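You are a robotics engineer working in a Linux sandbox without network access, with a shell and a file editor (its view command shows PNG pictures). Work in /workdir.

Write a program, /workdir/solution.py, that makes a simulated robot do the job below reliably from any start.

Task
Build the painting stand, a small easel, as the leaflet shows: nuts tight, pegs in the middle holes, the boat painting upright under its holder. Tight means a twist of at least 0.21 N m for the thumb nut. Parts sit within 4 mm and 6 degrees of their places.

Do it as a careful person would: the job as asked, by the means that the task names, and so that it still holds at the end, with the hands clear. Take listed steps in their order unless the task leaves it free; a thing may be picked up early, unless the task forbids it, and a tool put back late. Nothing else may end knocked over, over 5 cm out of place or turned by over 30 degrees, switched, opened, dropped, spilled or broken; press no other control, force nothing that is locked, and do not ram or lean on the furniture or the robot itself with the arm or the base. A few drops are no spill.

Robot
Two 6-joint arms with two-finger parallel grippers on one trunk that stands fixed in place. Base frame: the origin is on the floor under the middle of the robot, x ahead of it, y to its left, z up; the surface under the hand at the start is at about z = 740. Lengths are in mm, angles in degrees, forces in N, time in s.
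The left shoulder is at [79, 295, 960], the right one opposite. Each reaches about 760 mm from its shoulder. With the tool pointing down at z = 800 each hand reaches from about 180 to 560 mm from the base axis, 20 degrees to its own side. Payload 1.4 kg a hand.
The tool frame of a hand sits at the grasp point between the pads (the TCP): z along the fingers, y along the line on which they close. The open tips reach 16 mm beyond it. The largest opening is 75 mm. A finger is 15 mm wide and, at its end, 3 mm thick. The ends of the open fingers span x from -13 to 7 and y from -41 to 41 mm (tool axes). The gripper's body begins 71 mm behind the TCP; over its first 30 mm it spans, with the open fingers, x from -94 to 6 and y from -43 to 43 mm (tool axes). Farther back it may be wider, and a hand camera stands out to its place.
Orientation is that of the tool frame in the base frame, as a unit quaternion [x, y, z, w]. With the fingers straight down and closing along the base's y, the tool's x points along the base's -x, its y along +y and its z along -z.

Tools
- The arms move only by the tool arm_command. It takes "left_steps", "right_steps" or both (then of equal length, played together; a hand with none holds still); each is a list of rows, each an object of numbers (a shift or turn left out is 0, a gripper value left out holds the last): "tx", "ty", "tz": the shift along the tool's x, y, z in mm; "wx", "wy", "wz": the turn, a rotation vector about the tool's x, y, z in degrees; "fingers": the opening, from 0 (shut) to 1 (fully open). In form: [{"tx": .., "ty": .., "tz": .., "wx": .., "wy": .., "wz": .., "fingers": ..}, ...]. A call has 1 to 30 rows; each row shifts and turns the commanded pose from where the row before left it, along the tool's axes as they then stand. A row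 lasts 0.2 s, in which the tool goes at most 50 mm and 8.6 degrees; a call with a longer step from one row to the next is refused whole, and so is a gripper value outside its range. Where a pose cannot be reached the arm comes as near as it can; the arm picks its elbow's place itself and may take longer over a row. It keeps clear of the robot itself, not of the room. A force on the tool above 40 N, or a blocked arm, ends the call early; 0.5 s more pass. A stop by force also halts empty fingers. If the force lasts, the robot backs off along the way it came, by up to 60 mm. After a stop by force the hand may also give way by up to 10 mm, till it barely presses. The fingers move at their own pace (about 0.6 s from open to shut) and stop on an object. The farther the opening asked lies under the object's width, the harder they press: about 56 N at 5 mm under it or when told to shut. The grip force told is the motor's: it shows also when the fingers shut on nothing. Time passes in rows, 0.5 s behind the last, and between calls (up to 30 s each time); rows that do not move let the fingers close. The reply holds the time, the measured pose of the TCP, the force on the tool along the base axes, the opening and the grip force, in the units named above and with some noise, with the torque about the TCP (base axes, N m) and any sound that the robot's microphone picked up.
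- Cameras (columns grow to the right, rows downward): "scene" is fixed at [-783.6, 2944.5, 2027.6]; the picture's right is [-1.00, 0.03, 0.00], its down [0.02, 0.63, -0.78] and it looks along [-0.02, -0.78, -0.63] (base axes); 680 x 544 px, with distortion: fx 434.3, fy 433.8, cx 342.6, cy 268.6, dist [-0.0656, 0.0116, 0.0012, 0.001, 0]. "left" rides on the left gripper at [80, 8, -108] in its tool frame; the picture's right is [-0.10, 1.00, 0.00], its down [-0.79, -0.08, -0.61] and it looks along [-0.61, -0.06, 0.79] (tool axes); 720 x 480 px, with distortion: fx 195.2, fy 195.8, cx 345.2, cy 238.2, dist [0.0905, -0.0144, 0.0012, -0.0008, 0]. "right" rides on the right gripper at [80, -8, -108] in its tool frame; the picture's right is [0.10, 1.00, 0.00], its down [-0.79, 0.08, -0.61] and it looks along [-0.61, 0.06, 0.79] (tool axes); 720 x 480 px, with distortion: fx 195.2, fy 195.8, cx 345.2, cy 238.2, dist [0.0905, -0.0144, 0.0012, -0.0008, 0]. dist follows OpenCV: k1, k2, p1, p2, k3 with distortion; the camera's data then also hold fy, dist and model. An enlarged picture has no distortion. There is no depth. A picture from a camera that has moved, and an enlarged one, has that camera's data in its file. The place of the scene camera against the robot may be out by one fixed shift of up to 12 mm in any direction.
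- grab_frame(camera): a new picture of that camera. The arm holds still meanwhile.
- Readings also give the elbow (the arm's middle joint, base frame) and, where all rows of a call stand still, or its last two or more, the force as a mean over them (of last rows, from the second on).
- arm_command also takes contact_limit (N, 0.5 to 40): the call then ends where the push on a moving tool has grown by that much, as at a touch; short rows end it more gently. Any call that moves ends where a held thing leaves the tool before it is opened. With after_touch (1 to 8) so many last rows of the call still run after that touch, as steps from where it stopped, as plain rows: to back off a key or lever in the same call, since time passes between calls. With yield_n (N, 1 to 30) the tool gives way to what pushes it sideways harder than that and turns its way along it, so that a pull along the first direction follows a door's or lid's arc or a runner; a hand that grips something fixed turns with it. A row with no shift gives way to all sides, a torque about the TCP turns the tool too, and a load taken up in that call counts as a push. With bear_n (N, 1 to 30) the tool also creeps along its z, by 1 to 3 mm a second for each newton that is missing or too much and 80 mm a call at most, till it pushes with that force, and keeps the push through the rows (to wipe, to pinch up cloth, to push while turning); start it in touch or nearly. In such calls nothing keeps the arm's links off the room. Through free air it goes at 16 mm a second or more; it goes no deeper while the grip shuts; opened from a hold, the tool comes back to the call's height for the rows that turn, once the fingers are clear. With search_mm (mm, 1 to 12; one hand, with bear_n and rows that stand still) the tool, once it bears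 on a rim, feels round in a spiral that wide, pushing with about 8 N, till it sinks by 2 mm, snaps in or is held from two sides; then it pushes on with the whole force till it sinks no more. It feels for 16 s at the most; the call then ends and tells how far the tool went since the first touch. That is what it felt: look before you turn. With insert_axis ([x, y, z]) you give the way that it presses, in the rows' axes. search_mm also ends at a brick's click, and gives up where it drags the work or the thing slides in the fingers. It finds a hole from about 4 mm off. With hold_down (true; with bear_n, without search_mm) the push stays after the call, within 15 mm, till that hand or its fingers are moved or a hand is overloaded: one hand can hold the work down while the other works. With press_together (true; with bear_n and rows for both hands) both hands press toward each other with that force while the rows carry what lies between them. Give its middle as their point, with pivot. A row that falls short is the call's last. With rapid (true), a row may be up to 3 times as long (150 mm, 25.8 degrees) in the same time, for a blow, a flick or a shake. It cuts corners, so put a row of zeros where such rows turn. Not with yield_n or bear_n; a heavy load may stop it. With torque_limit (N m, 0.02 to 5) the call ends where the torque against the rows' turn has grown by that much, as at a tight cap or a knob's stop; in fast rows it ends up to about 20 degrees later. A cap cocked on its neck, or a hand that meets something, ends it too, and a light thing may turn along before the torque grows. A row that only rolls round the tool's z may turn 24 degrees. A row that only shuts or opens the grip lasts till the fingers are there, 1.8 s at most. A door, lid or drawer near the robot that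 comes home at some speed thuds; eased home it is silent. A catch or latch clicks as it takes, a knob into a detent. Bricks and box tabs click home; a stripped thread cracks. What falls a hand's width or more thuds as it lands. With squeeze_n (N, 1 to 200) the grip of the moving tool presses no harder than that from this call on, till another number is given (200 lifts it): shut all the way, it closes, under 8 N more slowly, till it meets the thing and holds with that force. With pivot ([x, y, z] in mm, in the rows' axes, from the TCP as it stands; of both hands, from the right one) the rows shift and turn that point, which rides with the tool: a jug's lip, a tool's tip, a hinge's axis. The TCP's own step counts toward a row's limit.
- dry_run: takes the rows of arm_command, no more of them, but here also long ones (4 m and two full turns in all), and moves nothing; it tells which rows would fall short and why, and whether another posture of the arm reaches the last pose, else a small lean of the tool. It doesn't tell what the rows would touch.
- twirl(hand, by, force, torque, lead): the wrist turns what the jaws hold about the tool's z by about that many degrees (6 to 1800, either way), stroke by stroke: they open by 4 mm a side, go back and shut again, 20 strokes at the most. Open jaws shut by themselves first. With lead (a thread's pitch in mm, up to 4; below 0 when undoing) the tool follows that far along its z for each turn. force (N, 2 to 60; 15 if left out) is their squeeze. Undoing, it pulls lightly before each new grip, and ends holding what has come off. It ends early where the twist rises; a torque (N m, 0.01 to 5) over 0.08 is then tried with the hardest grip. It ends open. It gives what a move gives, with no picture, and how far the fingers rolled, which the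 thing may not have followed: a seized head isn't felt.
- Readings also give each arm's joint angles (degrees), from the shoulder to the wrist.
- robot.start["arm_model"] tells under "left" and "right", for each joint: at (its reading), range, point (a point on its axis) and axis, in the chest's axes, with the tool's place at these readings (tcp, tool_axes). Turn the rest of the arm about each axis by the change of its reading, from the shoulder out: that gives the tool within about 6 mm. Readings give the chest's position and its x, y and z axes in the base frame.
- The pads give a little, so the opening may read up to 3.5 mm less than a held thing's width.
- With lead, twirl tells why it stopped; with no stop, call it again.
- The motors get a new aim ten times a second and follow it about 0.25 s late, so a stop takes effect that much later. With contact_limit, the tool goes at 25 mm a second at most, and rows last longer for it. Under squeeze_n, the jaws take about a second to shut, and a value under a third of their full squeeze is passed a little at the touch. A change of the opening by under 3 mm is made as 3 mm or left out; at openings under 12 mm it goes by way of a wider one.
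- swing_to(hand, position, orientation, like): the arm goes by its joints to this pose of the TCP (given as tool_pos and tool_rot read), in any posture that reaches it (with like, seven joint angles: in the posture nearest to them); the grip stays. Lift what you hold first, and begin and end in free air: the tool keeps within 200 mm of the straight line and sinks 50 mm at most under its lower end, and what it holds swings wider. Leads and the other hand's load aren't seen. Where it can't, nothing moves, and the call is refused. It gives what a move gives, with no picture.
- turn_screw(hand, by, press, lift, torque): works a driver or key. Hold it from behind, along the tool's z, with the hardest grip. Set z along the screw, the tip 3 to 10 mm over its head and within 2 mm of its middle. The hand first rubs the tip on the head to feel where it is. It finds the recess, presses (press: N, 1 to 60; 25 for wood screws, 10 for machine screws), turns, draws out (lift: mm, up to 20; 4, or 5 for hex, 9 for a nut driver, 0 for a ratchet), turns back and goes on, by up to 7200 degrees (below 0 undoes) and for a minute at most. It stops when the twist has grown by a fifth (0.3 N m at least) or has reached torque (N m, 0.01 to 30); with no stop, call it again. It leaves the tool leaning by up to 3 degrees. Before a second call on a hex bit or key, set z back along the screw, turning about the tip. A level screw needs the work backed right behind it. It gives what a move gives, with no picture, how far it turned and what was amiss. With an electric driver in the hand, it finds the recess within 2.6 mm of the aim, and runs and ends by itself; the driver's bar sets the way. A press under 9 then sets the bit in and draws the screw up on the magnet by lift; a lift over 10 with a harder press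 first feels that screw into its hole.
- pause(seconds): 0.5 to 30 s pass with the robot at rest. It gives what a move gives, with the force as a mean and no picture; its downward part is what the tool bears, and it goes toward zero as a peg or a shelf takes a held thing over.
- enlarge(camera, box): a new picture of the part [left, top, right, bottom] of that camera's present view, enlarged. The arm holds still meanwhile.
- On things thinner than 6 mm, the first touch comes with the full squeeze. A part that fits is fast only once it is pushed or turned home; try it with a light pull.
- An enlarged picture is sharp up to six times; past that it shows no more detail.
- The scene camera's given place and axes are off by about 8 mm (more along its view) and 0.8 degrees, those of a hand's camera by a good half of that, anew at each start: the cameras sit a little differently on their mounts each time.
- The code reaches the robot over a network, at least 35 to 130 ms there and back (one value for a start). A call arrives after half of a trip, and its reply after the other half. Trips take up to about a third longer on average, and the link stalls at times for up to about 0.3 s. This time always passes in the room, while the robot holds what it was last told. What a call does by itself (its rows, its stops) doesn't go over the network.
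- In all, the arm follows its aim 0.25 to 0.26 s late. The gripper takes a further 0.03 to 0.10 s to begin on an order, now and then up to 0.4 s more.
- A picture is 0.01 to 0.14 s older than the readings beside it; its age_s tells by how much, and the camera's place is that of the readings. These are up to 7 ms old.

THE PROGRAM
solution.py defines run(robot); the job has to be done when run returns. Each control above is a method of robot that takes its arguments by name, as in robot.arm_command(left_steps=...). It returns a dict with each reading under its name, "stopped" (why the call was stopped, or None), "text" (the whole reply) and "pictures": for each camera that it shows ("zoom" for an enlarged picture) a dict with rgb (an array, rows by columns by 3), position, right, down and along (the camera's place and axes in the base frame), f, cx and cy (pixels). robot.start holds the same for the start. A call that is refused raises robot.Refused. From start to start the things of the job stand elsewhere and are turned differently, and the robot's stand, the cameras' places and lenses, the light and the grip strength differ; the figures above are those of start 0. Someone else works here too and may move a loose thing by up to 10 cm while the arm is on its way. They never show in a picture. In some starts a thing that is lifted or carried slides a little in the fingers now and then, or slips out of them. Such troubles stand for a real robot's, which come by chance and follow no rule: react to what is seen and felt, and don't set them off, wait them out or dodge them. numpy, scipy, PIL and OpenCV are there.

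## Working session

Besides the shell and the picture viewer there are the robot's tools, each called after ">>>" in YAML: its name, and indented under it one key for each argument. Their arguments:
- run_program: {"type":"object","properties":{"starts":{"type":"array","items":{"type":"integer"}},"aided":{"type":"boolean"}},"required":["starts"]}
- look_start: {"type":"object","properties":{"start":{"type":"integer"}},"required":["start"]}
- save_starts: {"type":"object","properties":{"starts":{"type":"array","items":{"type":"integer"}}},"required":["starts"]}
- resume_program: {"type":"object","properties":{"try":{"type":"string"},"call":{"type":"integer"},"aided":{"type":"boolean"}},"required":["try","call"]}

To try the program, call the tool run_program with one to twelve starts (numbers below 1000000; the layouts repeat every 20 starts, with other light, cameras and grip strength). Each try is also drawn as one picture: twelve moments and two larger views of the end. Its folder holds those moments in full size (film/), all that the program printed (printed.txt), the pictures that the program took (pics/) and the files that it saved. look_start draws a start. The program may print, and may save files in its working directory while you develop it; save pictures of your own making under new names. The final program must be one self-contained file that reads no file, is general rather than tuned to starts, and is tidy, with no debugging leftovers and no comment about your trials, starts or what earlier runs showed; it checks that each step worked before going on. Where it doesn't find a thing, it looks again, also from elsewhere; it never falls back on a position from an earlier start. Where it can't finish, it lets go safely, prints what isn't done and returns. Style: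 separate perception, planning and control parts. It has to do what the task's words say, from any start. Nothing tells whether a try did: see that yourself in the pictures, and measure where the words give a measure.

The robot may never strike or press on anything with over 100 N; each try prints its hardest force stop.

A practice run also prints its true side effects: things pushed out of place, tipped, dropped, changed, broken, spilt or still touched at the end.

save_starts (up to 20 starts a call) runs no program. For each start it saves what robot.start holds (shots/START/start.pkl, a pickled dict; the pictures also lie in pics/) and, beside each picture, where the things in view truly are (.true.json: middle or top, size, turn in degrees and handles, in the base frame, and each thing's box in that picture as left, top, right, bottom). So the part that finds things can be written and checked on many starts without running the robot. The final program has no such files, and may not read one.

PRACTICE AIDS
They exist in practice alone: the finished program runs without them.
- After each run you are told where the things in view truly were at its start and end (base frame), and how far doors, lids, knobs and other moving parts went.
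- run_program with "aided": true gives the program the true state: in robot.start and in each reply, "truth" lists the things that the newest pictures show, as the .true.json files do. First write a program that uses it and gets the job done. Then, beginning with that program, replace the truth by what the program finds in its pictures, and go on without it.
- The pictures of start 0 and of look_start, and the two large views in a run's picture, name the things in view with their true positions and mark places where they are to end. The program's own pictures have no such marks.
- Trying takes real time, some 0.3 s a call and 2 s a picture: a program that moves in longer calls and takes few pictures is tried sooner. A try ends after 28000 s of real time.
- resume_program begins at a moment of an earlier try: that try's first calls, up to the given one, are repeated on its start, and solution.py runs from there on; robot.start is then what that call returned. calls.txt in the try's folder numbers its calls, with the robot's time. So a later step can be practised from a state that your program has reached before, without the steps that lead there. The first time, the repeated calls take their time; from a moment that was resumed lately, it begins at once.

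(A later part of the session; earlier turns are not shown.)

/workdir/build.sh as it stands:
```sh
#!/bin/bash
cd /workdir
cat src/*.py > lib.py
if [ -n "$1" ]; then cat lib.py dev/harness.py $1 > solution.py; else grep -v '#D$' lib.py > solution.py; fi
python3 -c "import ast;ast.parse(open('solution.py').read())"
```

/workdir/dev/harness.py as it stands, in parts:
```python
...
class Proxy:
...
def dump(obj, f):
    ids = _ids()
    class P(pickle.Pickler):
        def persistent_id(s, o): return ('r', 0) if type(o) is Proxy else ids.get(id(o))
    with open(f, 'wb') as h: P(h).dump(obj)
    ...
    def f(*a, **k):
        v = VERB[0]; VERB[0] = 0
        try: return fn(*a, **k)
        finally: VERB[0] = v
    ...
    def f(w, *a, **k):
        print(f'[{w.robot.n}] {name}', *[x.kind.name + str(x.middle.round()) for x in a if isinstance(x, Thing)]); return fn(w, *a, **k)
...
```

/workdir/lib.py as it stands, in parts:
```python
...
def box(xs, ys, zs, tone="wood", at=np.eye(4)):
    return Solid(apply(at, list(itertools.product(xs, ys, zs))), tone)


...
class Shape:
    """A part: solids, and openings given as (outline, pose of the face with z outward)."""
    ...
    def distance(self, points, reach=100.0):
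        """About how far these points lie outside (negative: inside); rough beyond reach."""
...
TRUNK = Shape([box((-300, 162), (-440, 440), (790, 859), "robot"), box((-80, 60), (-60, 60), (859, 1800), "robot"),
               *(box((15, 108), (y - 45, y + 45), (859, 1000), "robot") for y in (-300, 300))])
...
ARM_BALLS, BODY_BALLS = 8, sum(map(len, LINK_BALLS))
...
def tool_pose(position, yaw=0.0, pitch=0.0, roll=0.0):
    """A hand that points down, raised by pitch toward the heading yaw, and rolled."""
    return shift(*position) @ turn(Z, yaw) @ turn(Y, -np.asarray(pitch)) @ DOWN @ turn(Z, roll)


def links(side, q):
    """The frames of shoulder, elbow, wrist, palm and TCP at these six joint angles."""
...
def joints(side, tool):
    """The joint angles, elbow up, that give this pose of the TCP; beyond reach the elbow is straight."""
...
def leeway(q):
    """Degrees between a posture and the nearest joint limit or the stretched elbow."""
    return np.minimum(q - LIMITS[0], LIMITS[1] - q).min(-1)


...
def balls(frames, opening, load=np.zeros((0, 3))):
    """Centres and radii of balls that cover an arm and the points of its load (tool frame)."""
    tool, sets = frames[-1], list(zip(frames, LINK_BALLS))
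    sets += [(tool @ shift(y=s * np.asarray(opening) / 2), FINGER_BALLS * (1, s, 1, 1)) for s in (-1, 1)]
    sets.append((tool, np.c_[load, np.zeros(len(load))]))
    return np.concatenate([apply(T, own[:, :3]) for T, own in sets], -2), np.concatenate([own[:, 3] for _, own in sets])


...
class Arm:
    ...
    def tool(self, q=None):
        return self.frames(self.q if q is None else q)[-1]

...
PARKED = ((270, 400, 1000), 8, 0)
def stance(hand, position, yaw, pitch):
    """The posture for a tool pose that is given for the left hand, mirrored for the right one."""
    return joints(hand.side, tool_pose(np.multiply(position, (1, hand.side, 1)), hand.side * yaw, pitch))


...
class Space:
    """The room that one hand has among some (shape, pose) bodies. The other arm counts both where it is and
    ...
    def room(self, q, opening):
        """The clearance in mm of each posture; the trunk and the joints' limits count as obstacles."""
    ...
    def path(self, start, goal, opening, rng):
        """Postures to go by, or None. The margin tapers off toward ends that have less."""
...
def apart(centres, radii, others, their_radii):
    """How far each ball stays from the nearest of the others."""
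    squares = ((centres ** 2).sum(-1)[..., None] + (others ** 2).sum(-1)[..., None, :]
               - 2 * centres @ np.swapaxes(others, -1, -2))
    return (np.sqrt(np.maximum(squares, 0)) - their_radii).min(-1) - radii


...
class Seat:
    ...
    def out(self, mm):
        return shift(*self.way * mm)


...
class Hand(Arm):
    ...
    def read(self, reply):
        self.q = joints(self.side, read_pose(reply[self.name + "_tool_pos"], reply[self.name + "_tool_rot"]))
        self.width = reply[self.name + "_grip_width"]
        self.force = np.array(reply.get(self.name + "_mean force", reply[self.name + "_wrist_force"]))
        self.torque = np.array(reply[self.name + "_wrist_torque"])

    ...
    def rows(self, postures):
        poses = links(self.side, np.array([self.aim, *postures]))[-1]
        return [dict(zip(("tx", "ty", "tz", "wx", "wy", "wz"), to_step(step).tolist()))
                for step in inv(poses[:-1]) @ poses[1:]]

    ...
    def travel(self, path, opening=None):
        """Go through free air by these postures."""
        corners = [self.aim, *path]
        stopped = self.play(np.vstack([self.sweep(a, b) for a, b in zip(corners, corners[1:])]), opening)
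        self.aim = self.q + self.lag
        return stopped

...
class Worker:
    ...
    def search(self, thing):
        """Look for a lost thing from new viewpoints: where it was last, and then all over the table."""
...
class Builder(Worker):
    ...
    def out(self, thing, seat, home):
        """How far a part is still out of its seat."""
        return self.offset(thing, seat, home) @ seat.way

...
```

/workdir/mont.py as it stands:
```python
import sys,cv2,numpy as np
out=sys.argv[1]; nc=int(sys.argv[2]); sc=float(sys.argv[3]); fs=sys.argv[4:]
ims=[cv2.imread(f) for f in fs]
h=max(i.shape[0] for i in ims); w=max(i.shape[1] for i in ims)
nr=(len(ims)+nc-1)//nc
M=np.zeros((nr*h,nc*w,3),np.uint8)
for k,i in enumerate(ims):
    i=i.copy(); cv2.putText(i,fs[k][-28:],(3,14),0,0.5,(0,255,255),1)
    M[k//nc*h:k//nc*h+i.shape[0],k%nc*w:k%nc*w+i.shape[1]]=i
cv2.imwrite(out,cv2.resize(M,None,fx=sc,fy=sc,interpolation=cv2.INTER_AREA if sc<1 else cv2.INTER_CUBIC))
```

```bash
cd /workdir; cat > dev/t15.py <<'E'
import re
def run(robot):
    R = Proxy(robot); w = Builder(R); rng = np.random.default_rng(5); out = []
    L, Rt = w.hands
    for h in sorted(w.hands, key=lambda hand: -abs(hand.tool()[1, 3])): h.travel([stance(h, *PARKED)])
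    table = [(Shape([box((100, 900), (-700, 700), (700, 900), "robot")]), np.eye(4))]
    def gapof(a, qa, b, qb):
        ca, ra = balls(links(a.side, qa), a.width); cb, rb = balls(links(b.side, qb), b.width)
        return apart(ca, ra, cb, rb).min(-1)
    def rnd(h, n, lo, hi):
        T = tool_pose(rng.uniform(lo, hi, (n, 3)).T, rng.uniform(-90, 90, n), rng.uniform(-12, 85, n), rng.uniform(-90, 90, n))
        q = joints(h.side, T); return q[leeway(q) > 5]
    for rep in range(14):
        a, b = w.hands[::1 if rep % 2 else -1]
        for h in w.hands:
            p = Space(h, table).path(h.q, stance(h, *PARKED), h.width, rng)
            h.travel(p or [stance(h, *PARKED)])
        q = rnd(a, 300, (230, -80, 960), (420, 80, 1060)); q = q[Space(a, table).room(q, a.width) > 25]
        p = Space(a, table).path(a.q, q[0], a.width, rng)
        if p is None: continue
        a.travel(p, rng.choice([10., 40, 75]))
        q = rnd(b, 3000, (170, -250, 900), (480, 250, 1200))
        g = gapof(b, q, a, a.q); q = q[(g < 15) & (g > -40)]; n = 0
        for goal in q:
            way = np.linspace(b.aim, goal, 200); g = gapof(b, way, a, a.q); k = int(np.argmax(g < 110))
            sel = np.r_[np.linspace(0, k, 9)[1:].astype(int), np.linspace(k, 199, 23)[1:].astype(int)]
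            if (TRUNK.distance(balls(links(b.side, way), b.width)[0][:, ARM_BALLS:], 200) - balls(links(b.side, way), b.width)[1][ARM_BALLS:]).min() < 15: continue
            text = R.dry_run(**{b.name + '_steps': b.rows(way[sel])})['text']
            m = re.search(r'\(row (\d+): ([^;]*)', text)
            out.append((b.side, a.q, a.width, b.width, way[sel], int(m.group(1)) if m else 0, m.group(2) if m else text[:80]))
            n += 1
            if n >= 30: break
    pickle.dump(out, open('keep.pkl', 'wb')); print(len(out))
E
./build.sh dev/t15.py
```

```text
(no output)
```

>>> run_program:
  starts: [124]

```text
start 124: the program ran to its end; ended at 193 s after 471 calls; force stops 0; side effects: none; picture: runs/061_start124/film.png
truly, at the start (base frame, mm): easel base middle [406.0, 44.0, 775.0], turned 98.0 degrees; easel upright middle [278.0, 350.0, 749.0], turned 1.0 degrees; ledge peg middle [298.0, -162.0, 758.0], turned -87.0 degrees; easel upright middle [323.0, 343.0, 749.0], turned 2.0 degrees; ledge peg middle [301.0, -223.0, 758.0], turned -87.0 degrees; easel mast middle [204.0, 387.0, 746.0], turned 3.0 degrees; cross rail middle [375.0, 340.0, 747.0], turned -92.0 degrees; canvas ledge middle [460.0, 343.0, 755.0], turned -93.0 degrees; canvas holder middle [256.0, -371.0, 751.0], turned 89.0 degrees; boat painting middle [498.0, -240.0, 836.0], turned -101.0 degrees; thumb nut middle [218.0, 152.0, 747.0], turned -11.0 degrees; thumb nut middle [401.0, -287.0, 747.0], turned -65.0 degrees; peg rest middle [295.0, -192.0, 749.0], turned -87.0 degrees; slotted rest middle [498.0, -240.0, 755.0], turned -101.0 degrees; leaflet middle [690.0, 331.0, 873.0], turned -81.0 degrees
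truly, at the end (base frame, mm): easel base middle [406.0, 44.0, 775.0], turned 98.0 degrees; easel upright middle [278.0, 350.0, 749.0], turned 1.0 degrees; ledge peg middle [298.0, -162.0, 758.0], turned -87.0 degrees; easel upright middle [323.0, 343.0, 749.0], turned 2.0 degrees; ledge peg middle [301.0, -223.0, 758.0], turned -87.0 degrees; easel mast middle [204.0, 387.0, 746.0], turned 3.0 degrees; cross rail middle [375.0, 340.0, 747.0], turned -92.0 degrees; canvas ledge middle [460.0, 343.0, 755.0], turned -93.0 degrees; canvas holder middle [256.0, -371.0, 751.0], turned 89.0 degrees; boat painting middle [498.0, -240.0, 836.0], turned -101.0 degrees; thumb nut middle [218.0, 152.0, 747.0], turned -11.0 degrees; thumb nut middle [401.0, -287.0, 747.0], turned -65.0 degrees; peg rest middle [295.0, -192.0, 749.0], turned -87.0 degrees; slotted rest middle [498.0, -240.0, 755.0], turned -101.0 degrees
420
```

```bash
cd /workdir; cat > dev/k2.py <<'E'
exec(open('/workdir/lib.py').read())
import pickle, collections
np.set_printoptions(precision=1, suppress=True, linewidth=170)
D=pickle.load(open('/workdir/runs/061_start124/keep.pkl','rb'))
print(collections.Counter(d[6][:50] for d in D))
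rows=[]
for side,qa,wa,wb,way,k,why in D:
    if 'other arm' in why or k==0:
        ca,ra=balls(links(-side,qa),wa); cb,rb=balls(links(side,way),wb)
        d=np.linalg.norm(cb[:,:,None]-ca[None,None],axis=3)-rb[:,None]-ra[None]
        g=d.min((1,2))
        kk=k-1 if k else -1
        i,j=np.unravel_index(d[kk].argmin(),d[kk].shape)
        rows.append((k,g[kk],g[max(kk-1,0)] if k else g.min(),i,j))
a=np.array(rows); f=a[a[:,0]>0]
print(len(a),len(f)); print(np.percentile(f[:,1],[0,10,25,50,75,90,95,99,100]))
print(f[np.argsort(-f[:,1])][:25])
print('passed', np.percentile(a[a[:,0]==0,2],[0,25,50,75,100]))
E
OMP_NUM_THREADS=1 python3 dev/k2.py
```

```text
Counter({'the arm would meet the other arm': 211, 'every row is in reach': 209})
420 211
[-41.3 -28.1 -19.5 -13.4  -7.   -3.3  -0.9   8.4  14.3]
[[26.  14.3  9.3 28.  28. ]
 [30.   9.2 17.4  7.  28. ]
 [29.   9.   7.9  2.  10. ]
 [29.   3.6  8.2  8.  56. ]
 [30.   3.4 10.8  7.  50. ]
 [28.   2.   8.6  8.  72. ]
 [24.   0.4  5.2 10.  69. ]
 [26.   0.2  5.5  8.  31. ]
 [16.  -0.4 15.1  7.  20. ]
 [21.  -0.4  2.8 10.  72. ]
 [27.  -0.9  4.3 47.  10. ]
 [28.  -0.9  3.1 10.  50. ]
 [17.  -1.5  9.3 10.  72. ]
 [28.  -2.4  2.7 72.  10. ]
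 [26.  -2.5  5.4 13.  10. ]
 [24.  -2.5  6.8 72.  10. ]
 [26.  -2.6  3.7 50.  10. ]
 [21.  -2.7  2.  10.   7. ]
 [28.  -2.9 -0.8 50.   7. ]
 [29.  -2.9  2.8  8.  31. ]
 [29.  -3.2  1.3 14.  72. ]
 [26.  -3.3  0.9  9.  12. ]
 [22.  -3.4  3.7 10.  10. ]
 [28.  -3.5  1.3  7.  50. ]
 [17.  -3.7  7.7  7.  10. ]]
passed [-44.9 -19.3  -6.2   2.1  14.9]
```

```bash
cd /workdir; cat > dev/k3.py <<'E'
exec(open('/workdir/lib.py').read())
import glob
np.set_printoptions(precision=0, suppress=True, linewidth=190)
n=0; ALL=[]
for f in sorted(glob.glob('/workdir/runs/*/lead.txt')):
    try: a=np.loadtxt(f)
    except Exception: continue
    if a.ndim<2 or len(a)<100: continue
    n+=1; ALL.append(a)
    big=np.flatnonzero(np.abs(a[:,7:13]).max(1)>9)
    for k in big:
        if any(j in big for j in range(k-8,k)): continue
        s=a[k,0]; prev=[j for j in range(k) if a[j,0]==s][-1]; oth=[j for j in range(k) if a[j,0]==-s][-1]
        print(f[14:27],k,int(s),'from',a[prev,1:7],'to',a[k,1:7],'aim',a[k,1:7]+a[k,7:13],'other',a[oth,1:7])
print(n)
A=np.vstack(ALL); A=A[np.abs(A[:,7:13]).max(1)<3]
print(np.percentile(A[:,1:7],[0,0.1,1,99,99.9,100],axis=0))
E
OMP_NUM_THREADS=1 python3 dev/k3.py
```

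```text
041_start3/le 619 -1 from [ -7.  55.  36.  79.  50. -95.] to [ -7.  46.  55.  70.  50. -95.] aim [ -7.  55.  36.  79.  50. -95.] other [-22.   1. 100.  79.  90. -14.]
041_start7/le 277 1 from [ 33.   9.  85.  58.  73. -14.] to [ 33.   9.  85.  59.  72. -15.] aim [ 33.  11.  88.  69.  73. -16.] other [-23.   0.  99.  80.  90. -15.]
041_start7/le 296 1 from [38.  8. 86. 67. 98. 45.] to [39.  9. 86. 67. 98. 45.] aim [39. 16. 91. 65. 89. 48.] other [-23.   0.  99.  80.  90. -15.]
044_start42/l 100 1 from [ 65.  21.  99.  20. 129.  36.] to [ 65.  21.  99.  20. 129.  36.] aim [ 66.  26. 102.  26. 120.  40.] other [  -6.   23.  134.   40.   16. -103.]
044_start42/l 119 1 from [ 65.  22.  99.  19. 130.  37.] to [ 65.  22.  99.  20. 130.  37.] aim [ 66.  27. 104.  29. 121.  40.] other [ -7.  28. 126.  44.  16. -64.]
044_start42/l 135 1 from [ 66.  21. 103.  13. 132.  35.] to [ 66.  21. 103.  12. 132.  35.] aim [ 66.  26. 107.  23. 126.  36.] other [ -7.   4. 157.   2.  16. -68.]
044_start42/l 155 1 from [ 67.  20. 110.   1. 137.  31.] to [ 67.  20. 110.   1. 137.  32.] aim [ 68.  26. 112.  11. 129.  35.] other [  -6.    4.  167.  -10.   17. -105.]
046_start68/l 898 -1 from [122. -25. 140.  72. 160.  98.] to [ 82. -39. 162.  12. 136.  11.] aim [ 79.   8. 149. -31. 120. -58.] other [ 55.  27.  74.  79.  89. -44.]
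046_start71/l 297 1 from [ 10.  30. 113.  40.  72. -87.] to [ 10.  30. 114.  39.  72. -87.] aim [ 11.  33. 114.  29.  70. -87.] other [-22.   1.  99.  80.  90. -14.]
046_start78/l 179 -1 from [ 43.  38.  46.  82.  67. -51.] to [ 42.  38.  47.  82.  67. -51.] aim [ 42.  43.  35.  91.  67. -52.] other [-23.   1. 100.  80.  89. -15.]
046_start78/l 220 -1 from [48. 16. 83. 48. 91. 12.] to [ 41.  23.  74.  66.  62. -60.] aim [ 42.  35.  55.  78.  61. -61.] other [-23.   1. 100.  79.  89. -15.]
046_start78/l 852 -1 from [-13.  61.  39.  42.  38. -51.] to [-13.  64.  27.  54.  34. -54.] aim [-12.  70.  27.  64.  37. -51.] other [-23.   1.  99.  80.  90. -15.]
047_start85/l 25 1 from [ 11.  30. 110.  49.  78. 102.] to [ 10.  30. 110.  48.  76. 101.] aim [ 12.  37. 111.  38.  78. 104.] other [-23.   1.  99.  80.  90. -15.]
049_start105/ 751 -1 from [ 63. -17. 108.  38.  96.   6.] to [123.  31.  67.  66. 126.  73.] aim [102.  35.  72.  77. 149. 100.] other [ 37.  18. 101.  63.  89. -53.]
059_start124/ 603 -1 from [ 90.  42.  94.  30. 159.  -8.] to [ 97.  28. 101.  19. 171.  27.] aim [ 59. -34. 125.  46. 101.  51.] other [ 53.  18.  96.  64.  90. -49.]
059_start127/ 655 -1 from [ 82. -55. 142.  57. 119.  71.] to [-123.  -47.  135.  209.   95.  158.] aim [ 17. -48. 166.  16.  50. -69.] other [ 60.  28.  88.  58.  85. -44.]
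059_start136/ 33 -1 from [ 32.  72.  32.  71. 100. 116.] to [ 31.  73.  28.  76. 100. 116.] aim [ 31.  77.  25.  87. 102. 114.] other [-22.   1.  99.  80.  90. -14.]
61
[[-129.  -74.   23.  -84.    7. -117.]
 [ -63.  -55.   30.  -66.   11. -112.]
 [ -37.  -30.   34.  -46.   23. -102.]
 [  77.   67.  160.   83.  162.  109.]
 [  87.   76.  168.   85.  168.  115.]
 [ 122.   87.  170.  126.  172.  117.]]
```

```bash
cd /workdir; cat src/42_fit.py src/50_scene.py
```

```text
class Fit:
    """A part's pose as a picture tells it. information is about steps of the pose in its own
    frame; found is the share of the due edge points that the picture shows."""

    def __init__(self, pose, information, found, count):
        self.pose, self.information, self.found, self.count = pose, information, found, count


def carry(T):
    """The matrix that tells a small step of a frame as a step of its parent frame."""
    R = T[:3, :3]
    return np.block([[R, math.radians(1) * cross_matrix(T[:3, 3]) @ R], [np.zeros((3, 3)), R]])


def doubt(mm, degrees, axes=np.eye(4)):
    """The covariance of a pose that is unsure by so much along and about the axes of a frame."""
    sigma = np.r_[np.broadcast_to(mm, 3), np.broadcast_to(degrees, 3)]
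    return carry(axes) @ np.diag(sigma ** 2.0) @ carry(axes).T


def polish(view, shape, pose, expected, covariance, others, reaches):
    """Draw the part's edges onto the nearest fitting ones of the picture."""
    stiffness = np.linalg.inv(covariance)
    fit = Fit(pose, np.zeros((6, 6)), 0.0, 0)
    for reach in reaches:
        outline = Outline(view, shape, pose, others)
        if len(outline.pixels) < 8:
            break
        offsets, weights = outline.peaks(reach)
        slopes = np.stack([((view.project(apply(pose @ from_step(nudge), outline.local)) - outline.pixels)
                            * outline.normal).sum(1) for nudge in np.eye(6) * 0.02], 1) / 0.02
        strayed = to_step(inv(expected) @ pose)
        finest = max(0.8, reach / 8, 0.3 * view.f[0] / np.linalg.norm(apply(pose, outline.local) - view.pose[:3, 3], axis=1).mean())
        step = np.zeros(6)
        for width in np.geomspace(reach / 2, finest, 8):
            misses = offsets - (slopes @ step)[:, None]
            belief = weights * np.exp(-0.5 * (misses / width) ** 2)
            support = belief.max(1)
            belief /= belief.sum(1, keepdims=True) + 0.15
            belief *= outline.share[:, None] / width ** 2
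            information = slopes.T * belief.sum(1) @ slopes
            step = np.linalg.solve(information + stiffness,
                                   slopes.T @ (belief * offsets).sum(1) - stiffness @ strayed)
        pose = pose @ from_step(step)
        due = np.clip(np.linalg.norm(outline.step, axis=1) / 2.5, 0.2, 1) * outline.share ** 0.7
        fit = Fit(pose, information, float(support @ due / due.sum()), len(support))
    return fit


def slides(view, shape, pose, others, reach, count):
    """The poses, slid across the picture by up to reach pixels, whose outlines lie best on edges."""
    outline = Outline(view, shape, pose, others, spacing=9.0)
    if len(outline.pixels) < 8:
        return []
    coarse = max(1.5, reach / 14)
    tones = cv2.resize(view.tones / CONTRAST.astype(np.float32), None, fx=1 / coarse, fy=1 / coarse,
                       interpolation=cv2.INTER_AREA)
    n = int(reach / coarse) + 1
    slopes = [np.pad(cv2.Sobel(tones, -1, dx, 1 - dx) / 4, ((n + 1,) * 2, (n + 1,) * 2, (0, 0))) for dx in (1, 0)]
    score = np.zeros((2 * n + 1, 2 * n + 1))
    for (u, v), normal, step in zip(((outline.pixels + 0.5) / coarse).astype(int) + 1, outline.normal, outline.step):
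        patch = np.s_[v:v + 2 * n + 1, u:u + 2 * n + 1]
        due = np.linalg.norm(step)
        seen = (slopes[0][patch] * normal[0] + slopes[1][patch] * normal[1]) @ (step / due)
        score += np.tanh(np.maximum(seen, -0.3 * seen) / 1.5) * min(due / 2.5, 1)
    rows, cols = np.nonzero(score == ndimage.maximum_filter(score, 3))
    centre = apply(pose, outline.local.mean(0))
    pixel = view.project(centre)
    depth = (centre - view.pose[:3, 3]) @ view.pose[:3, 2]
    poses = []
    for k in np.argsort(-score[rows, cols])[:count]:
        here, there = view.rays([pixel, pixel + (np.array([cols[k], rows[k]]) - n) * coarse])
        poses.append(shift(*(there - here) * depth) @ pose)
    return poses


def fit_part(view, shape, expected, covariance, others=()):
    """The best fit of a part near its expected pose; covariance tells how near."""
    spread = np.sqrt(np.linalg.eigvalsh((carry(shift(*-shape.middle)) @ covariance
                                         @ carry(shift(*-shape.middle)).T)[:3, :3])[-1])
    distance = np.linalg.norm(apply(expected, shape.middle) - view.pose[:3, 3])
    reach = float(np.clip(2.5 * spread * view.f[0] / distance, 4, 110))
    starts = [expected] + (slides(view, shape, expected, others, reach, 3) if reach > 6 else [])
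    first = int(np.clip(reach / 2, 5, 16))
    stiffness = np.linalg.inv(covariance)

    def merit(fit):
        strayed = to_step(inv(expected) @ fit.pose)
        return fit.found - 0.003 * strayed @ stiffness @ strayed

    best = max((polish(view, shape, start, expected, covariance, others, (first, 5)) for start in starts), key=merit)
    return polish(view, shape, best.pose, expected, covariance, others, (4, 3))


# =============================================================================
# Perception: the things on the table and in the hands
# =============================================================================

def row_of(xs, y):
    return np.c_[xs, np.full(len(xs), y)]


PAINTING_SIGNS = [("dark", 30, row_of((-40, -15, 15, 40), -15), True), ("dark", 5, row_of((-40, 0, 40), -34), True),
                  ("dark", 5, row_of((-40, 0, 40), -47), False), ("paper", 160, row_of((-50, -20, 10), -8), True),
                  *(("sea", 42, row_of((46 * s, 52 * s, 58 * s), -8), True) for s in (-1, 1)),
                  *(("sea", 42, row_of((72 * s, 76 * s), -8), False) for s in (-1, 1))]
LEAFLET_SIGNS = [*(("paper", z, row_of(np.arange(160, 205, 11) * s, z * 0.36 - 96), True) for s in (-1, 1) for z in (12, 60)),
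                 *(("paper", 0, row_of(np.arange(20, 205, 36) * s, -106), False) for s in (-1, 1)),
                 *(("paper", 12, row_of((220 * s, 226 * s), -94), False) for s in (-1, 1))]
KIT = ["painting", "mast", "upright", "upright", "rail", "ledge", "peg rack", "holder", "nut", "nut"]


@functools.lru_cache(maxsize=None)
def signs(kind, rest):
    special = {"painting": PAINTING_SIGNS, "leaflet": LEAFLET_SIGNS}
    return special.get(kind.name) or signature(kind.shape, kind.rests[rest])


def on_table(pose, mm, degrees):
    """The covariance of a part that is known to rest on the table, though not quite where."""
    return doubt((mm, mm, 0.3), (0.15, 0.15, degrees), inv(pose) @ shift(*pose[:2, 3], TABLE))


def in_fingers(thing, mm, degrees):
    """The covariance of a held part that may have slid and turned between the pads."""
    return doubt((mm, 0.2, mm), (0.4, degrees, 0.4), inv(thing.place.pose) @ shift(*PAD))


def propped(thing):
    """The same part as it may lie with one end on top of something."""
    pose, tilt = shift(z=8) @ thing.pose, min(1400 / thing.shape.size.max(), 12)
    return Thing(thing.kind, pose, doubt((5, 5, 8), (tilt, tilt, 4), inv(pose) @ shift(*thing.middle + 8 * Z)))


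def wider_doubt(thing):
    """The covariance of a part that does not show where it is due. Only a small one can lie askew on the table."""
    if thing.place.carrier:
        return in_fingers(thing, 7, 5)
    if thing.aloft:
        return doubt(7, 3, shift(*thing.shape.middle))
    return on_table(thing.pose, 8, 3) + doubt(1.5, min((210 / thing.shape.size.max()) ** 2, 8), shift(*thing.shape.middle))


class Thing:
    def __init__(self, kind, pose, covariance):
        self.kind, self.shape, self.sightings = kind, kind.shape, 0
        self.unmoved = False                      # whether it was lost, and then found in the same place
        self.missed = []                          # (width, way of the fingers) of the grips on it that failed
        self.place = Place(pose, covariance)

    @property
    def pose(self):
        return self.place.carrier.tool() @ self.place.pose if self.place.carrier else self.place.pose

    @property
    def middle(self):
        return apply(self.pose, self.shape.middle)

    @property
    def corners(self):
        return apply(self.pose, self.shape.corners)

    @property
    def height(self):
        """How high it stands on the table, if it is one of the tall things."""
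        return self.shape.size[2] if self.kind.name in ("base", "painting", "leaflet") else 0

    @property
    def berth(self):
        """How much wider the fingers open round it; the painting topples at a touch."""
        return 26 if self.kind.name == "painting" else 0

    @property
    def raised(self):
        """Whether it is on a stand of its own, like the painting in the slot of its rest."""
        return self.kind.raised > 0 and self.corners[:, 2].min() > TABLE + 3

    @property
    def aloft(self):
        """Whether it is well off the table, as on the easel."""
        return self.corners[:, 2].min() > TABLE + 16

    def footing(self):
        """Which of its ways of resting it is in, and at what pose on the table."""
        spots = [(k, self.pose @ same @ inv(rest)) for k, rest in enumerate(self.kind.rests) for same in self.kind.alike]
        rest, spot = max(spots, key=lambda each: each[1][2, 2] - abs(each[1][2, 3] - TABLE) / 100)
        return rest, shift(*spot[:2, 3], TABLE) @ turn(Z, heading(spot[:3, 0]))


class Scene:
    def __init__(self, arms):
        self.estimator = Estimator(arms)
        self.things, self.lost, self.table_rim = [], [], None

    def named(self, name):
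        return [thing for thing in self.things if thing.kind.name == name]

    def bodies(self, but=()):
        return [(thing.shape, thing.pose) for thing in self.things if thing not in but]

    def obstacles(self, but=()):
        """The bodies, and the room in which a lost thing that is tall may now stand."""
        return self.bodies(but) + [(Shape([box((-170, 170), (-170, 170), (0, thing.height + 6))]), shift(*thing.middle[:2], TABLE))
                                   for thing in self.lost if thing.height]

    def add(self, thing):
        self.things.append(thing)
        self.estimator.track(thing.place)

    def remove(self, thing):
        self.things.remove(thing)
        self.estimator.forget(thing.place)

    def lose(self, thing):
        """A thing is not where it was believed to be; it has to be looked for."""
        self.put(thing, thing.pose, doubt(0, 0))
        self.remove(thing)
        self.lost.append(thing)

    def put(self, thing, pose, covariance, carrier=None):
        self.estimator.forget(thing.place)
        thing.place = Place(pose, covariance, carrier)
        self.estimator.track(thing.place)

    def loosen(self, thing, covariance):
        """It may have shifted by so much since it was last seen."""
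        self.estimator.loosen(thing.place, covariance)

    def see_fingers(self, shot):
        """Learn from a picture of its own fingers how a camera sits."""
        fit = fit_part(shot, gripper(shot.widths[shot.arm])[0], shot.tools[shot.arm], doubt(4, 0.8))
        if fit.found > 0.4:
            self.estimator.update(shot, {Place(np.eye(4), doubt(0, 0), shot.arm): fit})

    def fit(self, shot, thing, wider=0):
        shot.refresh()
        covariance = self.estimator.expected(shot, thing.place) + doubt(0.5, 0.3, shift(*thing.shape.middle)) + wider
        others = [(other.shape, other.place.pose_in(shot)) for other in self.things if other is not thing]
        return fit_part(shot, thing.shape, thing.place.pose_in(shot), covariance, shot.robot + others)

    def sight(self, shot, *things, least=0.4):
        """Correct the places of things by a picture; one that does not show where due is sought
        a little farther off. Returns whether the picture shows them all."""
        fits = {}
        for thing in things:
            fit = self.fit(shot, thing)
            enough = least - 0.1 * min(fit.count / 400, 1)
            if fit.count >= 40 and fit.found < enough:
                wider = wider_doubt(thing)
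                refit = self.fit(shot, thing, wider)
                if refit.count >= 40 and refit.found > max(enough + 0.05, fit.found + 0.15):
                    self.loosen(thing, wider)
                    fit = refit
            if fit.count >= 12 and fit.found >= enough:
                fits[thing.place] = fit
                thing.sightings += 1
        if fits:
            self.estimator.update(shot, fits)
        return len(fits) == len(things)

    def hunt(self, thing, shots, rng, starts=30):
        """Seek a part that has come to rest askew somewhere near its place, in several shots at once.
        Returns whether they show it."""
        middle, best, most = shift(*thing.shape.middle), None, 0.35
        for shot in shots:
            shot.refresh()
        for _ in range(starts):
            pose, covariance = thing.pose @ about(middle, from_step(rng.normal(0, (8, 9, 9, 10, 3, 3)))), doubt(6, (6, 3, 3), middle)
            founds = []
            for shot in rng.choice(shots, len(shots), replace=False).tolist() * 2:
                fit = fit_part(shot, thing.shape, pose, covariance, shot.robot + self.bodies(but=(thing,)))
                founds.append(fit.found)
                if fit.found > 0.3:
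                    pose, covariance = fit.pose, np.linalg.inv(np.linalg.inv(covariance) + 0.02 * fit.information) + doubt(1.5, 1, middle)
                elif max(founds) < 0.3:
                    break
            if len(founds) == 2 * len(shots) and np.mean(founds[len(shots):]) > most:
                best, most = pose, np.mean(founds[len(shots):])
        if best is not None:
            self.put(thing, best, doubt(2.5, 2, middle))
        return best is not None and sum(self.sight(shot, thing) for shot in shots) > 1

    def best_shots(self, shots, thing):
        """Those of the shots that show most of a thing, the largest picture of it first."""
        worth = {}
        for shot in shots:
            points = apply(thing.pose, thing.shape.skin)
            pixels = shot.project(points)
            shown = cv2.remap(shot.materials["open"], pixels[None].astype(np.float32), None, cv2.INTER_LINEAR).mean()
            if shown > 0.5:
                worth[shot] = shown ** 2 * shot.f[0] / np.linalg.norm(points.mean(0) - shot.pose[:3, 3])
        return sorted(worth, key=worth.get, reverse=True)

    def crowds(self, thing):
        """Whether a thing would lie inside one that is known."""
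        inner = apply(thing.pose, (thing.shape.skin + thing.shape.middle) / 2)
        return any((other.shape.distance(apply(inv(other.pose), inner), 5) < 1).mean() > 0.15
                   for other in self.things if other.kind.name != thing.kind.name + " rest")

    def borne_out(self, shot, thing):
        """How well a shot shows a supposed thing; less so if others would hide most of it."""
        fit = self.fit(shot, thing)
        return fit.found * min(2 * fit.count / (len(Outline(shot, thing.shape, thing.pose, shot.robot).pixels) + 1), 1)

    def guesses(self, chart, kind, rest, mm):
        """(score, thing) for the free places whose colours suit a kind in one of its rests, the best first."""
        for score, spot in chart.candidates(signs(kind, rest), kind.period(kind.rests[rest])):
            pose = spot @ kind.rests[rest]
            thing = Thing(kind, pose, on_table(pose, mm, 4))
            if score > 0.2 and not self.crowds(thing) and self.best_shots(chart.views, thing):
                yield score, thing

    def find(self, chart, kind, mm=3.0, fallen=False):
        """The likeliest thing of this kind in the chart that is not yet known, or None.
        One that has fallen may lie any way up, and partly on something else."""
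        lengthy = kind.shape.size.max() > 150     # then its edges tell more than its colours
        things = [guess for rest in range(len(kind.rests) if fallen else 1)
                  for guess in itertools.islice(self.guesses(chart, kind, rest, mm), (4 + 2 * fallen) * (1 + lengthy))]
        best, most = None, 0.45
        for score, flat in things:
            if score > (0.4 if lengthy else 0.55) * max(score for score, _ in things):
                shots = self.best_shots(chart.views, flat)[:2]
                for thing, handicap in [(flat, 0), (propped(flat), 0.13)][:1 + (fallen and not flat.height)]:
                    found = np.mean([self.borne_out(shot, thing) for shot in shots]) - handicap
                    if found > 0.35 and (2 * found + score) / 3 > most:
                        best, most = thing, (2 * found + score) / 3
        return best

    def adopt(self, thing, shots):
        """Take in a thing that was found. Parts and the rests on which they come count as things of their own."""
        self.add(thing)
        shots = self.best_shots(shots, thing)
        for shot in shots:
            self.sight(shot, thing, least=0.5)
        if thing.kind.name == "peg rack":
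            self.remove(thing)
            for name, pose in [("peg rest", thing.pose), *(("peg", thing.pose @ pose) for pose in RACKED)]:
                self.add(Thing(KINDS[name], pose, on_table(pose, 1.5, 2)))
        if thing.raised:
            kind, spot = KINDS[thing.kind.name + " rest"], thing.footing()[1]
            for stale in self.named(kind.name):
                self.remove(stale)
            stands = [Thing(kind, spot @ pose, on_table(spot @ pose, 1.5, 2)) for pose in thing.kind.stands]
            self.add(max(stands, key=lambda stand: sum(self.fit(shot, stand).found for shot in shots[:2])))

    def find_base(self, shots):
        """Find the base in the shot that shows it best, and learn the arms' errors from all shots of it."""
        kind = KINDS["base"]
        charts = [Chart([shot], (160, -400), (760, 400)) for shot in shots]
        for chart in sorted(charts, key=lambda chart: -chart.candidates(signs(kind, 0), count=1)[0][0]):
            base, first = self.find(chart, kind, mm=8), chart.views[0]
            if base:
                self.add(base)
                self.loosen(base, on_table(base.pose, 25, 4))
                for shot in sorted(self.best_shots(shots, base), key=lambda shot: (shot is not first, shot.arm is not first.arm)):
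                    self.sight(shot, base, least=0.5)
                return base
        return None

    def find_rest(self, shots):
        """Find the leaflet, the other parts and the rim of the table."""
        leaflet = self.find(Chart(shots, (90, -560), (930, 560)), KINDS["leaflet"])
        if leaflet:
            self.adopt(leaflet, shots)
        for name in KIT:
            thing = self.find(Chart(shots), KINDS[name])
            if thing:
                self.adopt(thing, shots)
            else:
                self.lost.append(Thing(KINDS[name], self.named("base")[0].pose, doubt(0, 0)))
        chart = Chart(shots)
        self.table_rim = ConvexHull(chart.grid[ndimage.binary_opening(chart.layer("table", 0) > 0.7, iterations=4)]).equations

    def find_lost(self, thing, shots):
        """Find a lost thing, whichever way up it lies. Returns whether the shots show it."""
        found = self.find(Chart(shots), thing.kind, fallen=True)
        if found:
            last, thing.place = thing.middle, found.place
            self.lost.remove(thing)
            self.adopt(thing, shots)
            thing.unmoved = np.linalg.norm(thing.middle - last) < 7
        return found is not None

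    def inland(self, points):
        """How far inside the table's rim the outermost of these points lies."""
        return -(points[..., :2] @ self.table_rim[:, :2].T + self.table_rim[:, 2]).max((-1, -2))

    def lies_there(self, shot, thing):
        """Whether the colours in a shot leave no doubt that a thing lies where it is believed to."""
        if thing.kind.name == "painting" or (thing.kind.name == "nut" and self.fit(shot, thing).found > 0.6):
            return True                           # the painting's edge has no colours, and a nut may shine like the table
        (rest, spot), reach = thing.footing(), thing.shape.size.max() / 2 + 30
        if thing.middle[2] > apply(spot @ thing.kind.rests[rest], thing.shape.middle)[2] + 6:
            return True                           # the colours round a propped part are not the table's
        shot.refresh()
        chart = Chart([shot], spot[:2, 3] - reach, spot[:2, 3] + reach, unseen=1.0)
        return chart.score(signs(thing.kind, rest), spot) > 0.3
```

```bash
cd /workdir; awk '/CP right upright/{f=1} f' runs/059_start139/log.txt | grep -v '^    \[' | cut -c1-170 | head -30; grep -h "CP " runs/059_start139/log.txt; cat dev/off.py; cat src/20_kit.py
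```

```text
CP right upright call=197 t=336
[197] take rail left m=8.1 last=True at [398. 303. 761.] z=[ 0. -5. -9.] w=24.0 skew=0
  s34 l rail 0.49/134 [ 1.4 -0.2 -1.3 -0.   0.   0.5] x1 
  s35 l rail* 0.17/96 [ 3.2  3.8  0.7 -0.  -2.1  3. ] rail* 0.15/87 [ 0.9  0.   5.1 -0.  -4.3 -0.4] x-1 NO
  width 23.4
  s36 l rail* 0.16/87 [ 0.2  4.2  6.2  0.2 -2.2  3.5] rail* 0.21/78 [ 10.5  -1.3  25.7  -0.1 -10.7   0.1] x-1 NO
  s37 l base 0.65/135 [-0.1  0.3  0.1  0.3 -0.1 -0.1] rail* 0.15/84 [ 3.7  4.4 -0.3  0.  -1.6  3.6] rail* 0.19/87 [ 8.   4.4 -7.8  0.1  7.6  3.6] x0 NO
  s38 r base 0.56/522 [ 1.6  1.   2.3 -0.2 -0.2  0. ] rail* 0.29/139 [10.5 -1.3  2.7  0.9 -0.6  0.1] rail* 0.29/140 [11.  -0.7  2.9  0.9 -0.5 -0.3] x2 NO
  s39 r base 0.50/240 [ 0.8  1.7 -1.5 -0.1 -0.3  0.5] rail* 0.30/179 [ 5.2 -1.1  0.6 -0.6 -0.  -0.4] rail* 0.33/167 [10.1 -2.1  0.9 -0.5 -0.1 -0.8] x9 NO
  s40 r base 0.58/657 [ 1.7  0.4 -0.3 -0.2  0.  -0.1] rail* 0.15/90 [ 1.6 -1.2  2.7  0.3 -2.4  0.2] rail* 0.20/72 [17.6  0.8  5.4  0.4  0.  -0.1] x6 NO
  s41 r base 0.48/389 [-0.7  1.1 -0.6 -0.1  0.1 -0.1] rail* 0.13/44 [ 0.3  0.1  1.5 -0.  -0.6 -0.1] rail* 0.64/42 [ 4.3  1.4  1.6  0.2 -0.6 -1.5] x7 
  s42 l rail* 0.13/74 [ 2.6 -1.1  0.9 -0.   2.7 -0.2] rail* 0.19/77 [  7.2  -1.1  26.4   0.4 -13.1  -0.6] x-1 NO
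  s43 l base 0.61/167 [-2.3 -1.4 -1.1  0.1 -0.1 -0.2] rail* 0.14/74 [ 3.1 -0.   1.5 -0.1  3.2  0.4] rail* 0.25/109 [  5.8  -0.9  27.1   0.8 -14.7  -0.3] x1 NO
  s44 r base 0.52/209 [ 2.5  1.4  0.1 -0.1  0.1  1.3] rail* 0.36/153 [ 1.5  0.4  4.7 -0.3 -6.2  0.2] rail* 0.20/170 [12.2  2.1  5.2  0.2 -0.5  1.8] x7 NO
  s45 r base 0.51/556 [-0.9 -2.7  2.3  0.2 -0.3 -1. ] rail* 0.16/157 [ 2.5  0.2 -0.1 -0.2  1.   0.1] rail* 0.16/156 [ 2.6  0.2 -0.1 -0.2  1.1 -0. ] x32 NO
  s46 r base 0.58/566 [ 1.4 -1.9  0.5 -0.3  0.1 -0.1] rail* 0.21/71 [-2.6 -0.6  3.7 -0.1 -1.9 -0.5] rail* 0.22/70 [-2.6 -0.   4.4 -0.  -2.1 -0.3] x6 NO
  pushed 2.3 
  s47 l base 0.63/195 [-2.3 -0.3 -1.1 -0.2 -0.  -0.1] rail 0.17/117 [-0.6  6.  -0.4 -0.2 -0.7 -0.1] rail 0.36/99 [  6.    4.2 -19.1   0.3  -1.   -0.1] x2 NO
  s48 r base 0.52/399 [ 0.9  0.4  2.1 -0.4 -0.1 -0.7] rail 0.03/187 [ 1.8  1.4 -0.7 -0.3  0.1  1.1] rail 0.18/113 [  4.6 -11.9 -13.4   1.   -0.3  -1.3] x4 NO
  s49 r base 0.53/610 [ 1.  -0.8 -2.9  0.4  0.  -0.1] rail 0.08/190 [ 0.   1.5 -3.6 -0.8 -0.5 -0.3] rail 0.09/187 [ 0.   6.2 -4.5  0.5 -1.1 -0.7] x14 NO
  s50 r base 0.60/635 [ 0.6  1.3 -0.7 -0.2  0.3  0.1] rail 0.10/173 [ 5.5 -2.6 -0.   0.8 -0.5  0.7] rail 0.13/192 [ 1.   0.9  3.1 -0.7 -1.6  3.1] x9 NO
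hunt rail False
  s51 l base 0.64/196 [-1.4 -0.3 -0.4  0.3 -0.   0.3] rail 0.14/106 [-1.2 -3.  -2.7  0.2 -0.3 -0.2] rail 0.22/126 [ -4.8   4.3 -17.    1.1   2.5  -0.2] x1 NO
Trouble: the rail does not show on the easel
  s52 l base 0.53/758 [-1.1 -0.5  0.   0.1  0.  -0.1] x0 
[263] search rail[338.  56. 961.]
  s53 l base 0.60/191 [ 2.2 -0.1  0.1  0.  -0.1 -0. ] rail 0.12/93 [ 0.7  0.3 -0.8  0.1 -0.1  1.8] rail 0.38/106 [  2.7   4.3 -16.3   1.    0.4  -0. ] x1 NO
  s54 r base 0.51/365 [-0.4  0.1  0.8 -0.3  0.1  0. ] rail 0.06/196 [ 3.2  4.1  1.4  0.1 -1.1  2.8] rail 0.11/179 [  0.7  -2.6 -13.8  -1.3  -0.4  -2. ] x1 NO
  s55 r base 0.40/233 [-1.3  2.3 -1.5 -0.1 -0.2  0.2] rail 0.11/163 [ 0.2 -1.1 -1.3 -1.   0.1 -1.8] rail 0.11/163 [ 0.5 -2.1 -1.2 -0.9  0.1 -2.2] x13 NO
  s56 r base 0.52/581 [ 0.5  0.1  0.5 -0.1  0.1 -0.2] rail 0.07/279 [-7.1  1.7 -5.1 -0.4  1.  -1.6] rail 0.12/284 [-12.    4.9  -4.3   0.8   2.6  -1.6] x1 NO
CP survey call=30 t=56
CP base call=58 t=113
CP gather call=59 t=115
CP left upright call=130 t=231
CP right upright call=197 t=336
import sys; sys.path.insert(0,'/workdir')
exec(open('/workdir/lib.py').read()+open('/workdir/dev/harness.py').read())
def ld(f):
    import pickle
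    class U(pickle.Unpickler):
        def persistent_load(s,p): return None if p[0]=='r' else {'g':globals(),'k':KINDS,'s':SEATS}[p[0]][p[1]]
        def find_class(s,m,n): return globals()[n] if m in('solution','__main__','program') else super().find_class(m,n)
    return U(open(glob.glob('/workdir/runs/'+f)[0],'rb')).load()
import json,re
from PIL import Image
def shot_of(hand,p,width=None):
    d=json.load(open(p[:-3]+'json')); d['rgb']=np.array(Image.open(p).convert('RGB'))
    hand.q=joints(hand.side,camera_pose(d)@inv(hand.seat)); hand.width=width or hand.width
    return Shot(d,hand,(hand,hand.other))
def cp_of(run,name):
    for f in glob.glob(f'/workdir/runs/{run}/cp_*'):
        w,n,nm=undump(f)
        if nm==name:
            for t in w.scene.things: t.__dict__.setdefault('unmoved',False); t.__dict__.setdefault('missed',[])
            return w
def pics_of(run,lo,hi):
    R='/workdir/runs/'+run
    calls=[int(l.split()[0]) for l in open(R+'/calls.txt') if 'enlarge' in l]
    pics=sorted(glob.glob(R+'/pics/*_zoom.png'),key=lambda f:int(os.path.basename(f).split('_')[0]))
    return [p for c,p in zip(calls,pics) if lo<=c<=hi]


# =============================================================================
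# The kit. A part's x is the easel's width, its -y the front and its z is up.
# =============================================================================

TABLE = 740.0
BEAM = shift(0, -9.3, 65.4) @ turn(X, -8)        # the top of the base's beam; the easel's own axes
FRONT = turn(X, 90)                              # a face that looks to the front
DOWN = turn(Y, 180)
SPAN, SOCKET_DEPTH = 100.0, 40.0


def stick(width, depth, levels):
    """A bar along z; levels are (z, how much narrower it is there on each side)."""
    return Solid(np.vstack([oblong(width - 2 * less, depth - 2 * less) + z * Z for z, less in levels]))


def both(solid):
    return [solid, Solid(solid.corners * (-1, 1, 1), solid.tone)]


BASE = Shape(
    [*both(box((85, 115), (-110, 110), (3, 19.7))),
     box((-85, 85), (-102.9, -75.2), (6, 16.8), "dark"), box((-85, 85), (70.2, 100.5), (5.1, 16.4)),
     box((-125, 125), (-20.2, 20.2), (-51.5, 0), at=BEAM)],
    [(oblong(24, 18), BEAM @ shift(-SPAN, -0.5)), (oblong(24, 18), BEAM @ shift(SPAN, -0.5)),
     (oblong(30, 12), BEAM @ shift(0, -0.5))])
UPRIGHT = Shape([stick(24, 18, [(0, 1.5), (2.5, 0), (190, 0)]), rod(2.9, (190, 211), "steel", 12)],
                [(ring(4.1, 12), turn(Z, face) @ shift(0, -9, z) @ FRONT) for z in (50, 75, 100) for face in (0, 180)])
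RAIL = Shape([box((-118, 118), (-12, 12), (0, 14))],
             [(ring(4.7, 12), shift(x, 0, 14)) for x in (-SPAN, SPAN)] + [(oblong(30.5, 13.6), shift(z=14))])
NUT = Shape([rod(14, (4, 14), "brass", 20), rod(8, (0, 4), "brass", 12)], [(ring(3, 12), shift(z=14))])
MAST = Shape([stick(30, 12, [(0, 3), (6, 0), (304, 0), (310, 3)])])
PEG = Shape([rod(10, (0, 11.6)), rod(6.1, (11.6, 58)), rod(4.1, (58, 75), sides=12)])
LEDGE = Shape([box((-125, 125), (-22, 22), (8, 20)), box((-125, 125), (-22, -17), (20, 29), "dark"),
               box((-125, 125), (-5.8, -1), (20, 23.7)),
               *both(box((81.7, 92.8), (-21, 14.7), (0, 8))), *both(box((107.5, 119), (-21, 14.7), (0, 8)))])
PAINTING = Shape([box((-65, 65), (-8, 8), (0, 180), "canvas")])
HOLDER = Shape([box((-28, 28), (-26, 26), (7, 22.6)), box((-28, 28), (-26, -21), (0, 7), "dark"),
                box((-28, 28), (21, 26), (0, 7))], [(oblong(31, 12.6), shift(0, 11, 22.6))])
PEG_REST = Shape([box((-50, 50), (-18, 18), (0, 11.5), "dark"),
                  *(rib for x in (21.4, 36.6) for rib in both(box((x, x + 3), (-18, 18), (11.5, 17.8), "dark")))])
PAINTING_REST = Shape([box((-50, 50), (-40, 40), (0, 5.5), "dark"),
                       *(box((-50, 50), (9.5 * s, 20.5 * s), (5.5, 30), "dark") for s in (-1, 1))])
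LEAFLET = Shape([Solid([(x, y, z) for x in (-210, 210) for y, z in ((-96, 0), (38, 265), (96, 0))], "paper")])

LYING = turn(X, -90)                             # the length along y, the front up
ROUND = [turn(Z, angle) for angle in range(0, 360, 30)]
RACKED = [shift(x, -32.3, 18) @ LYING for x in (-30.5, 30.5)]


class Kind:
    """A sort of part: its shape, the turns in which it can rest on the table, the poses that bring
    it onto itself, how high the first of those turns have it on a stand, and where that may be under it."""

    def __init__(self, name, shape, turns=(np.eye(4),), alike=(np.eye(4),), raised=(), stands=()):
        self.name, self.shape, self.alike, self.raised, self.stands = name, shape, list(alike), len(raised), stands
        self.rests = []
        for turned, height in itertools.zip_longest(turns, raised, fillvalue=0):
            corners = apply(turned, shape.corners)
            self.rests.append(shift(*height * Z - corners.min(0) - np.ptp(corners, axis=0) * (0.5, 0.5, 0)) @ turned)

    def period(self, rest):
        """After what turn on the table it looks the same again."""
        turns = [about(rest, same) for same in self.alike]
        return min(round(heading(T[:3, 0])) % 360 or 360 for T in turns if T[2, 2] > 0.99)


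def lying(*rolls):
    return [LYING @ turn(Z, roll) for roll in rolls]


KINDS = {kind.name: kind for kind in (
    Kind("base", BASE),
    Kind("leaflet", LEAFLET),
    Kind("painting", PAINTING, [np.eye(4)] * 2, raised=[6], stands=[np.eye(4)]),
    Kind("painting rest", PAINTING_REST, alike=ROUND[::6]),
    Kind("mast", MAST, lying(0, 90), [a @ b for a in ROUND[::6] for b in (np.eye(4), shift(z=310) @ DOWN)]),
    Kind("ledge", LEDGE, [turn(X, angle) for angle in (0, 90, -90, 193)]),
    Kind("rail", RAIL, [turn(X, 0), turn(X, 90)], ROUND[::6]),
    Kind("upright", UPRIGHT, lying(0, 90), ROUND[::6]),
    Kind("holder", HOLDER, [turn(X, 0), DOWN, turn(X, 90), turn(X, -90), turn(Y, 90), turn(Y, -90)]),
    Kind("peg rack", PEG_REST.joined(PEG, RACKED[0]).joined(PEG, RACKED[1])),
    Kind("peg rest", PEG_REST, alike=ROUND[::6]),
    Kind("peg", PEG, [LYING, turn(X, -101), turn(X, -95.3)], ROUND, [8, 8], [shift(x, -7) for x in (-30.5, 30.5)]),
    Kind("nut", NUT, [turn(X, 0), DOWN], ROUND))}
```

```bash
cd /workdir; python3 mont.py v/a.png 2 0.6 runs/059_start139/s34.jpg runs/059_start139/s35.jpg runs/059_start139/s36.jpg runs/059_start139/s38.jpg; grep -n "truly" -A0 runs/059_start139/printed.txt | head -2 | cut -c1-200
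```

```text
(no output)
```

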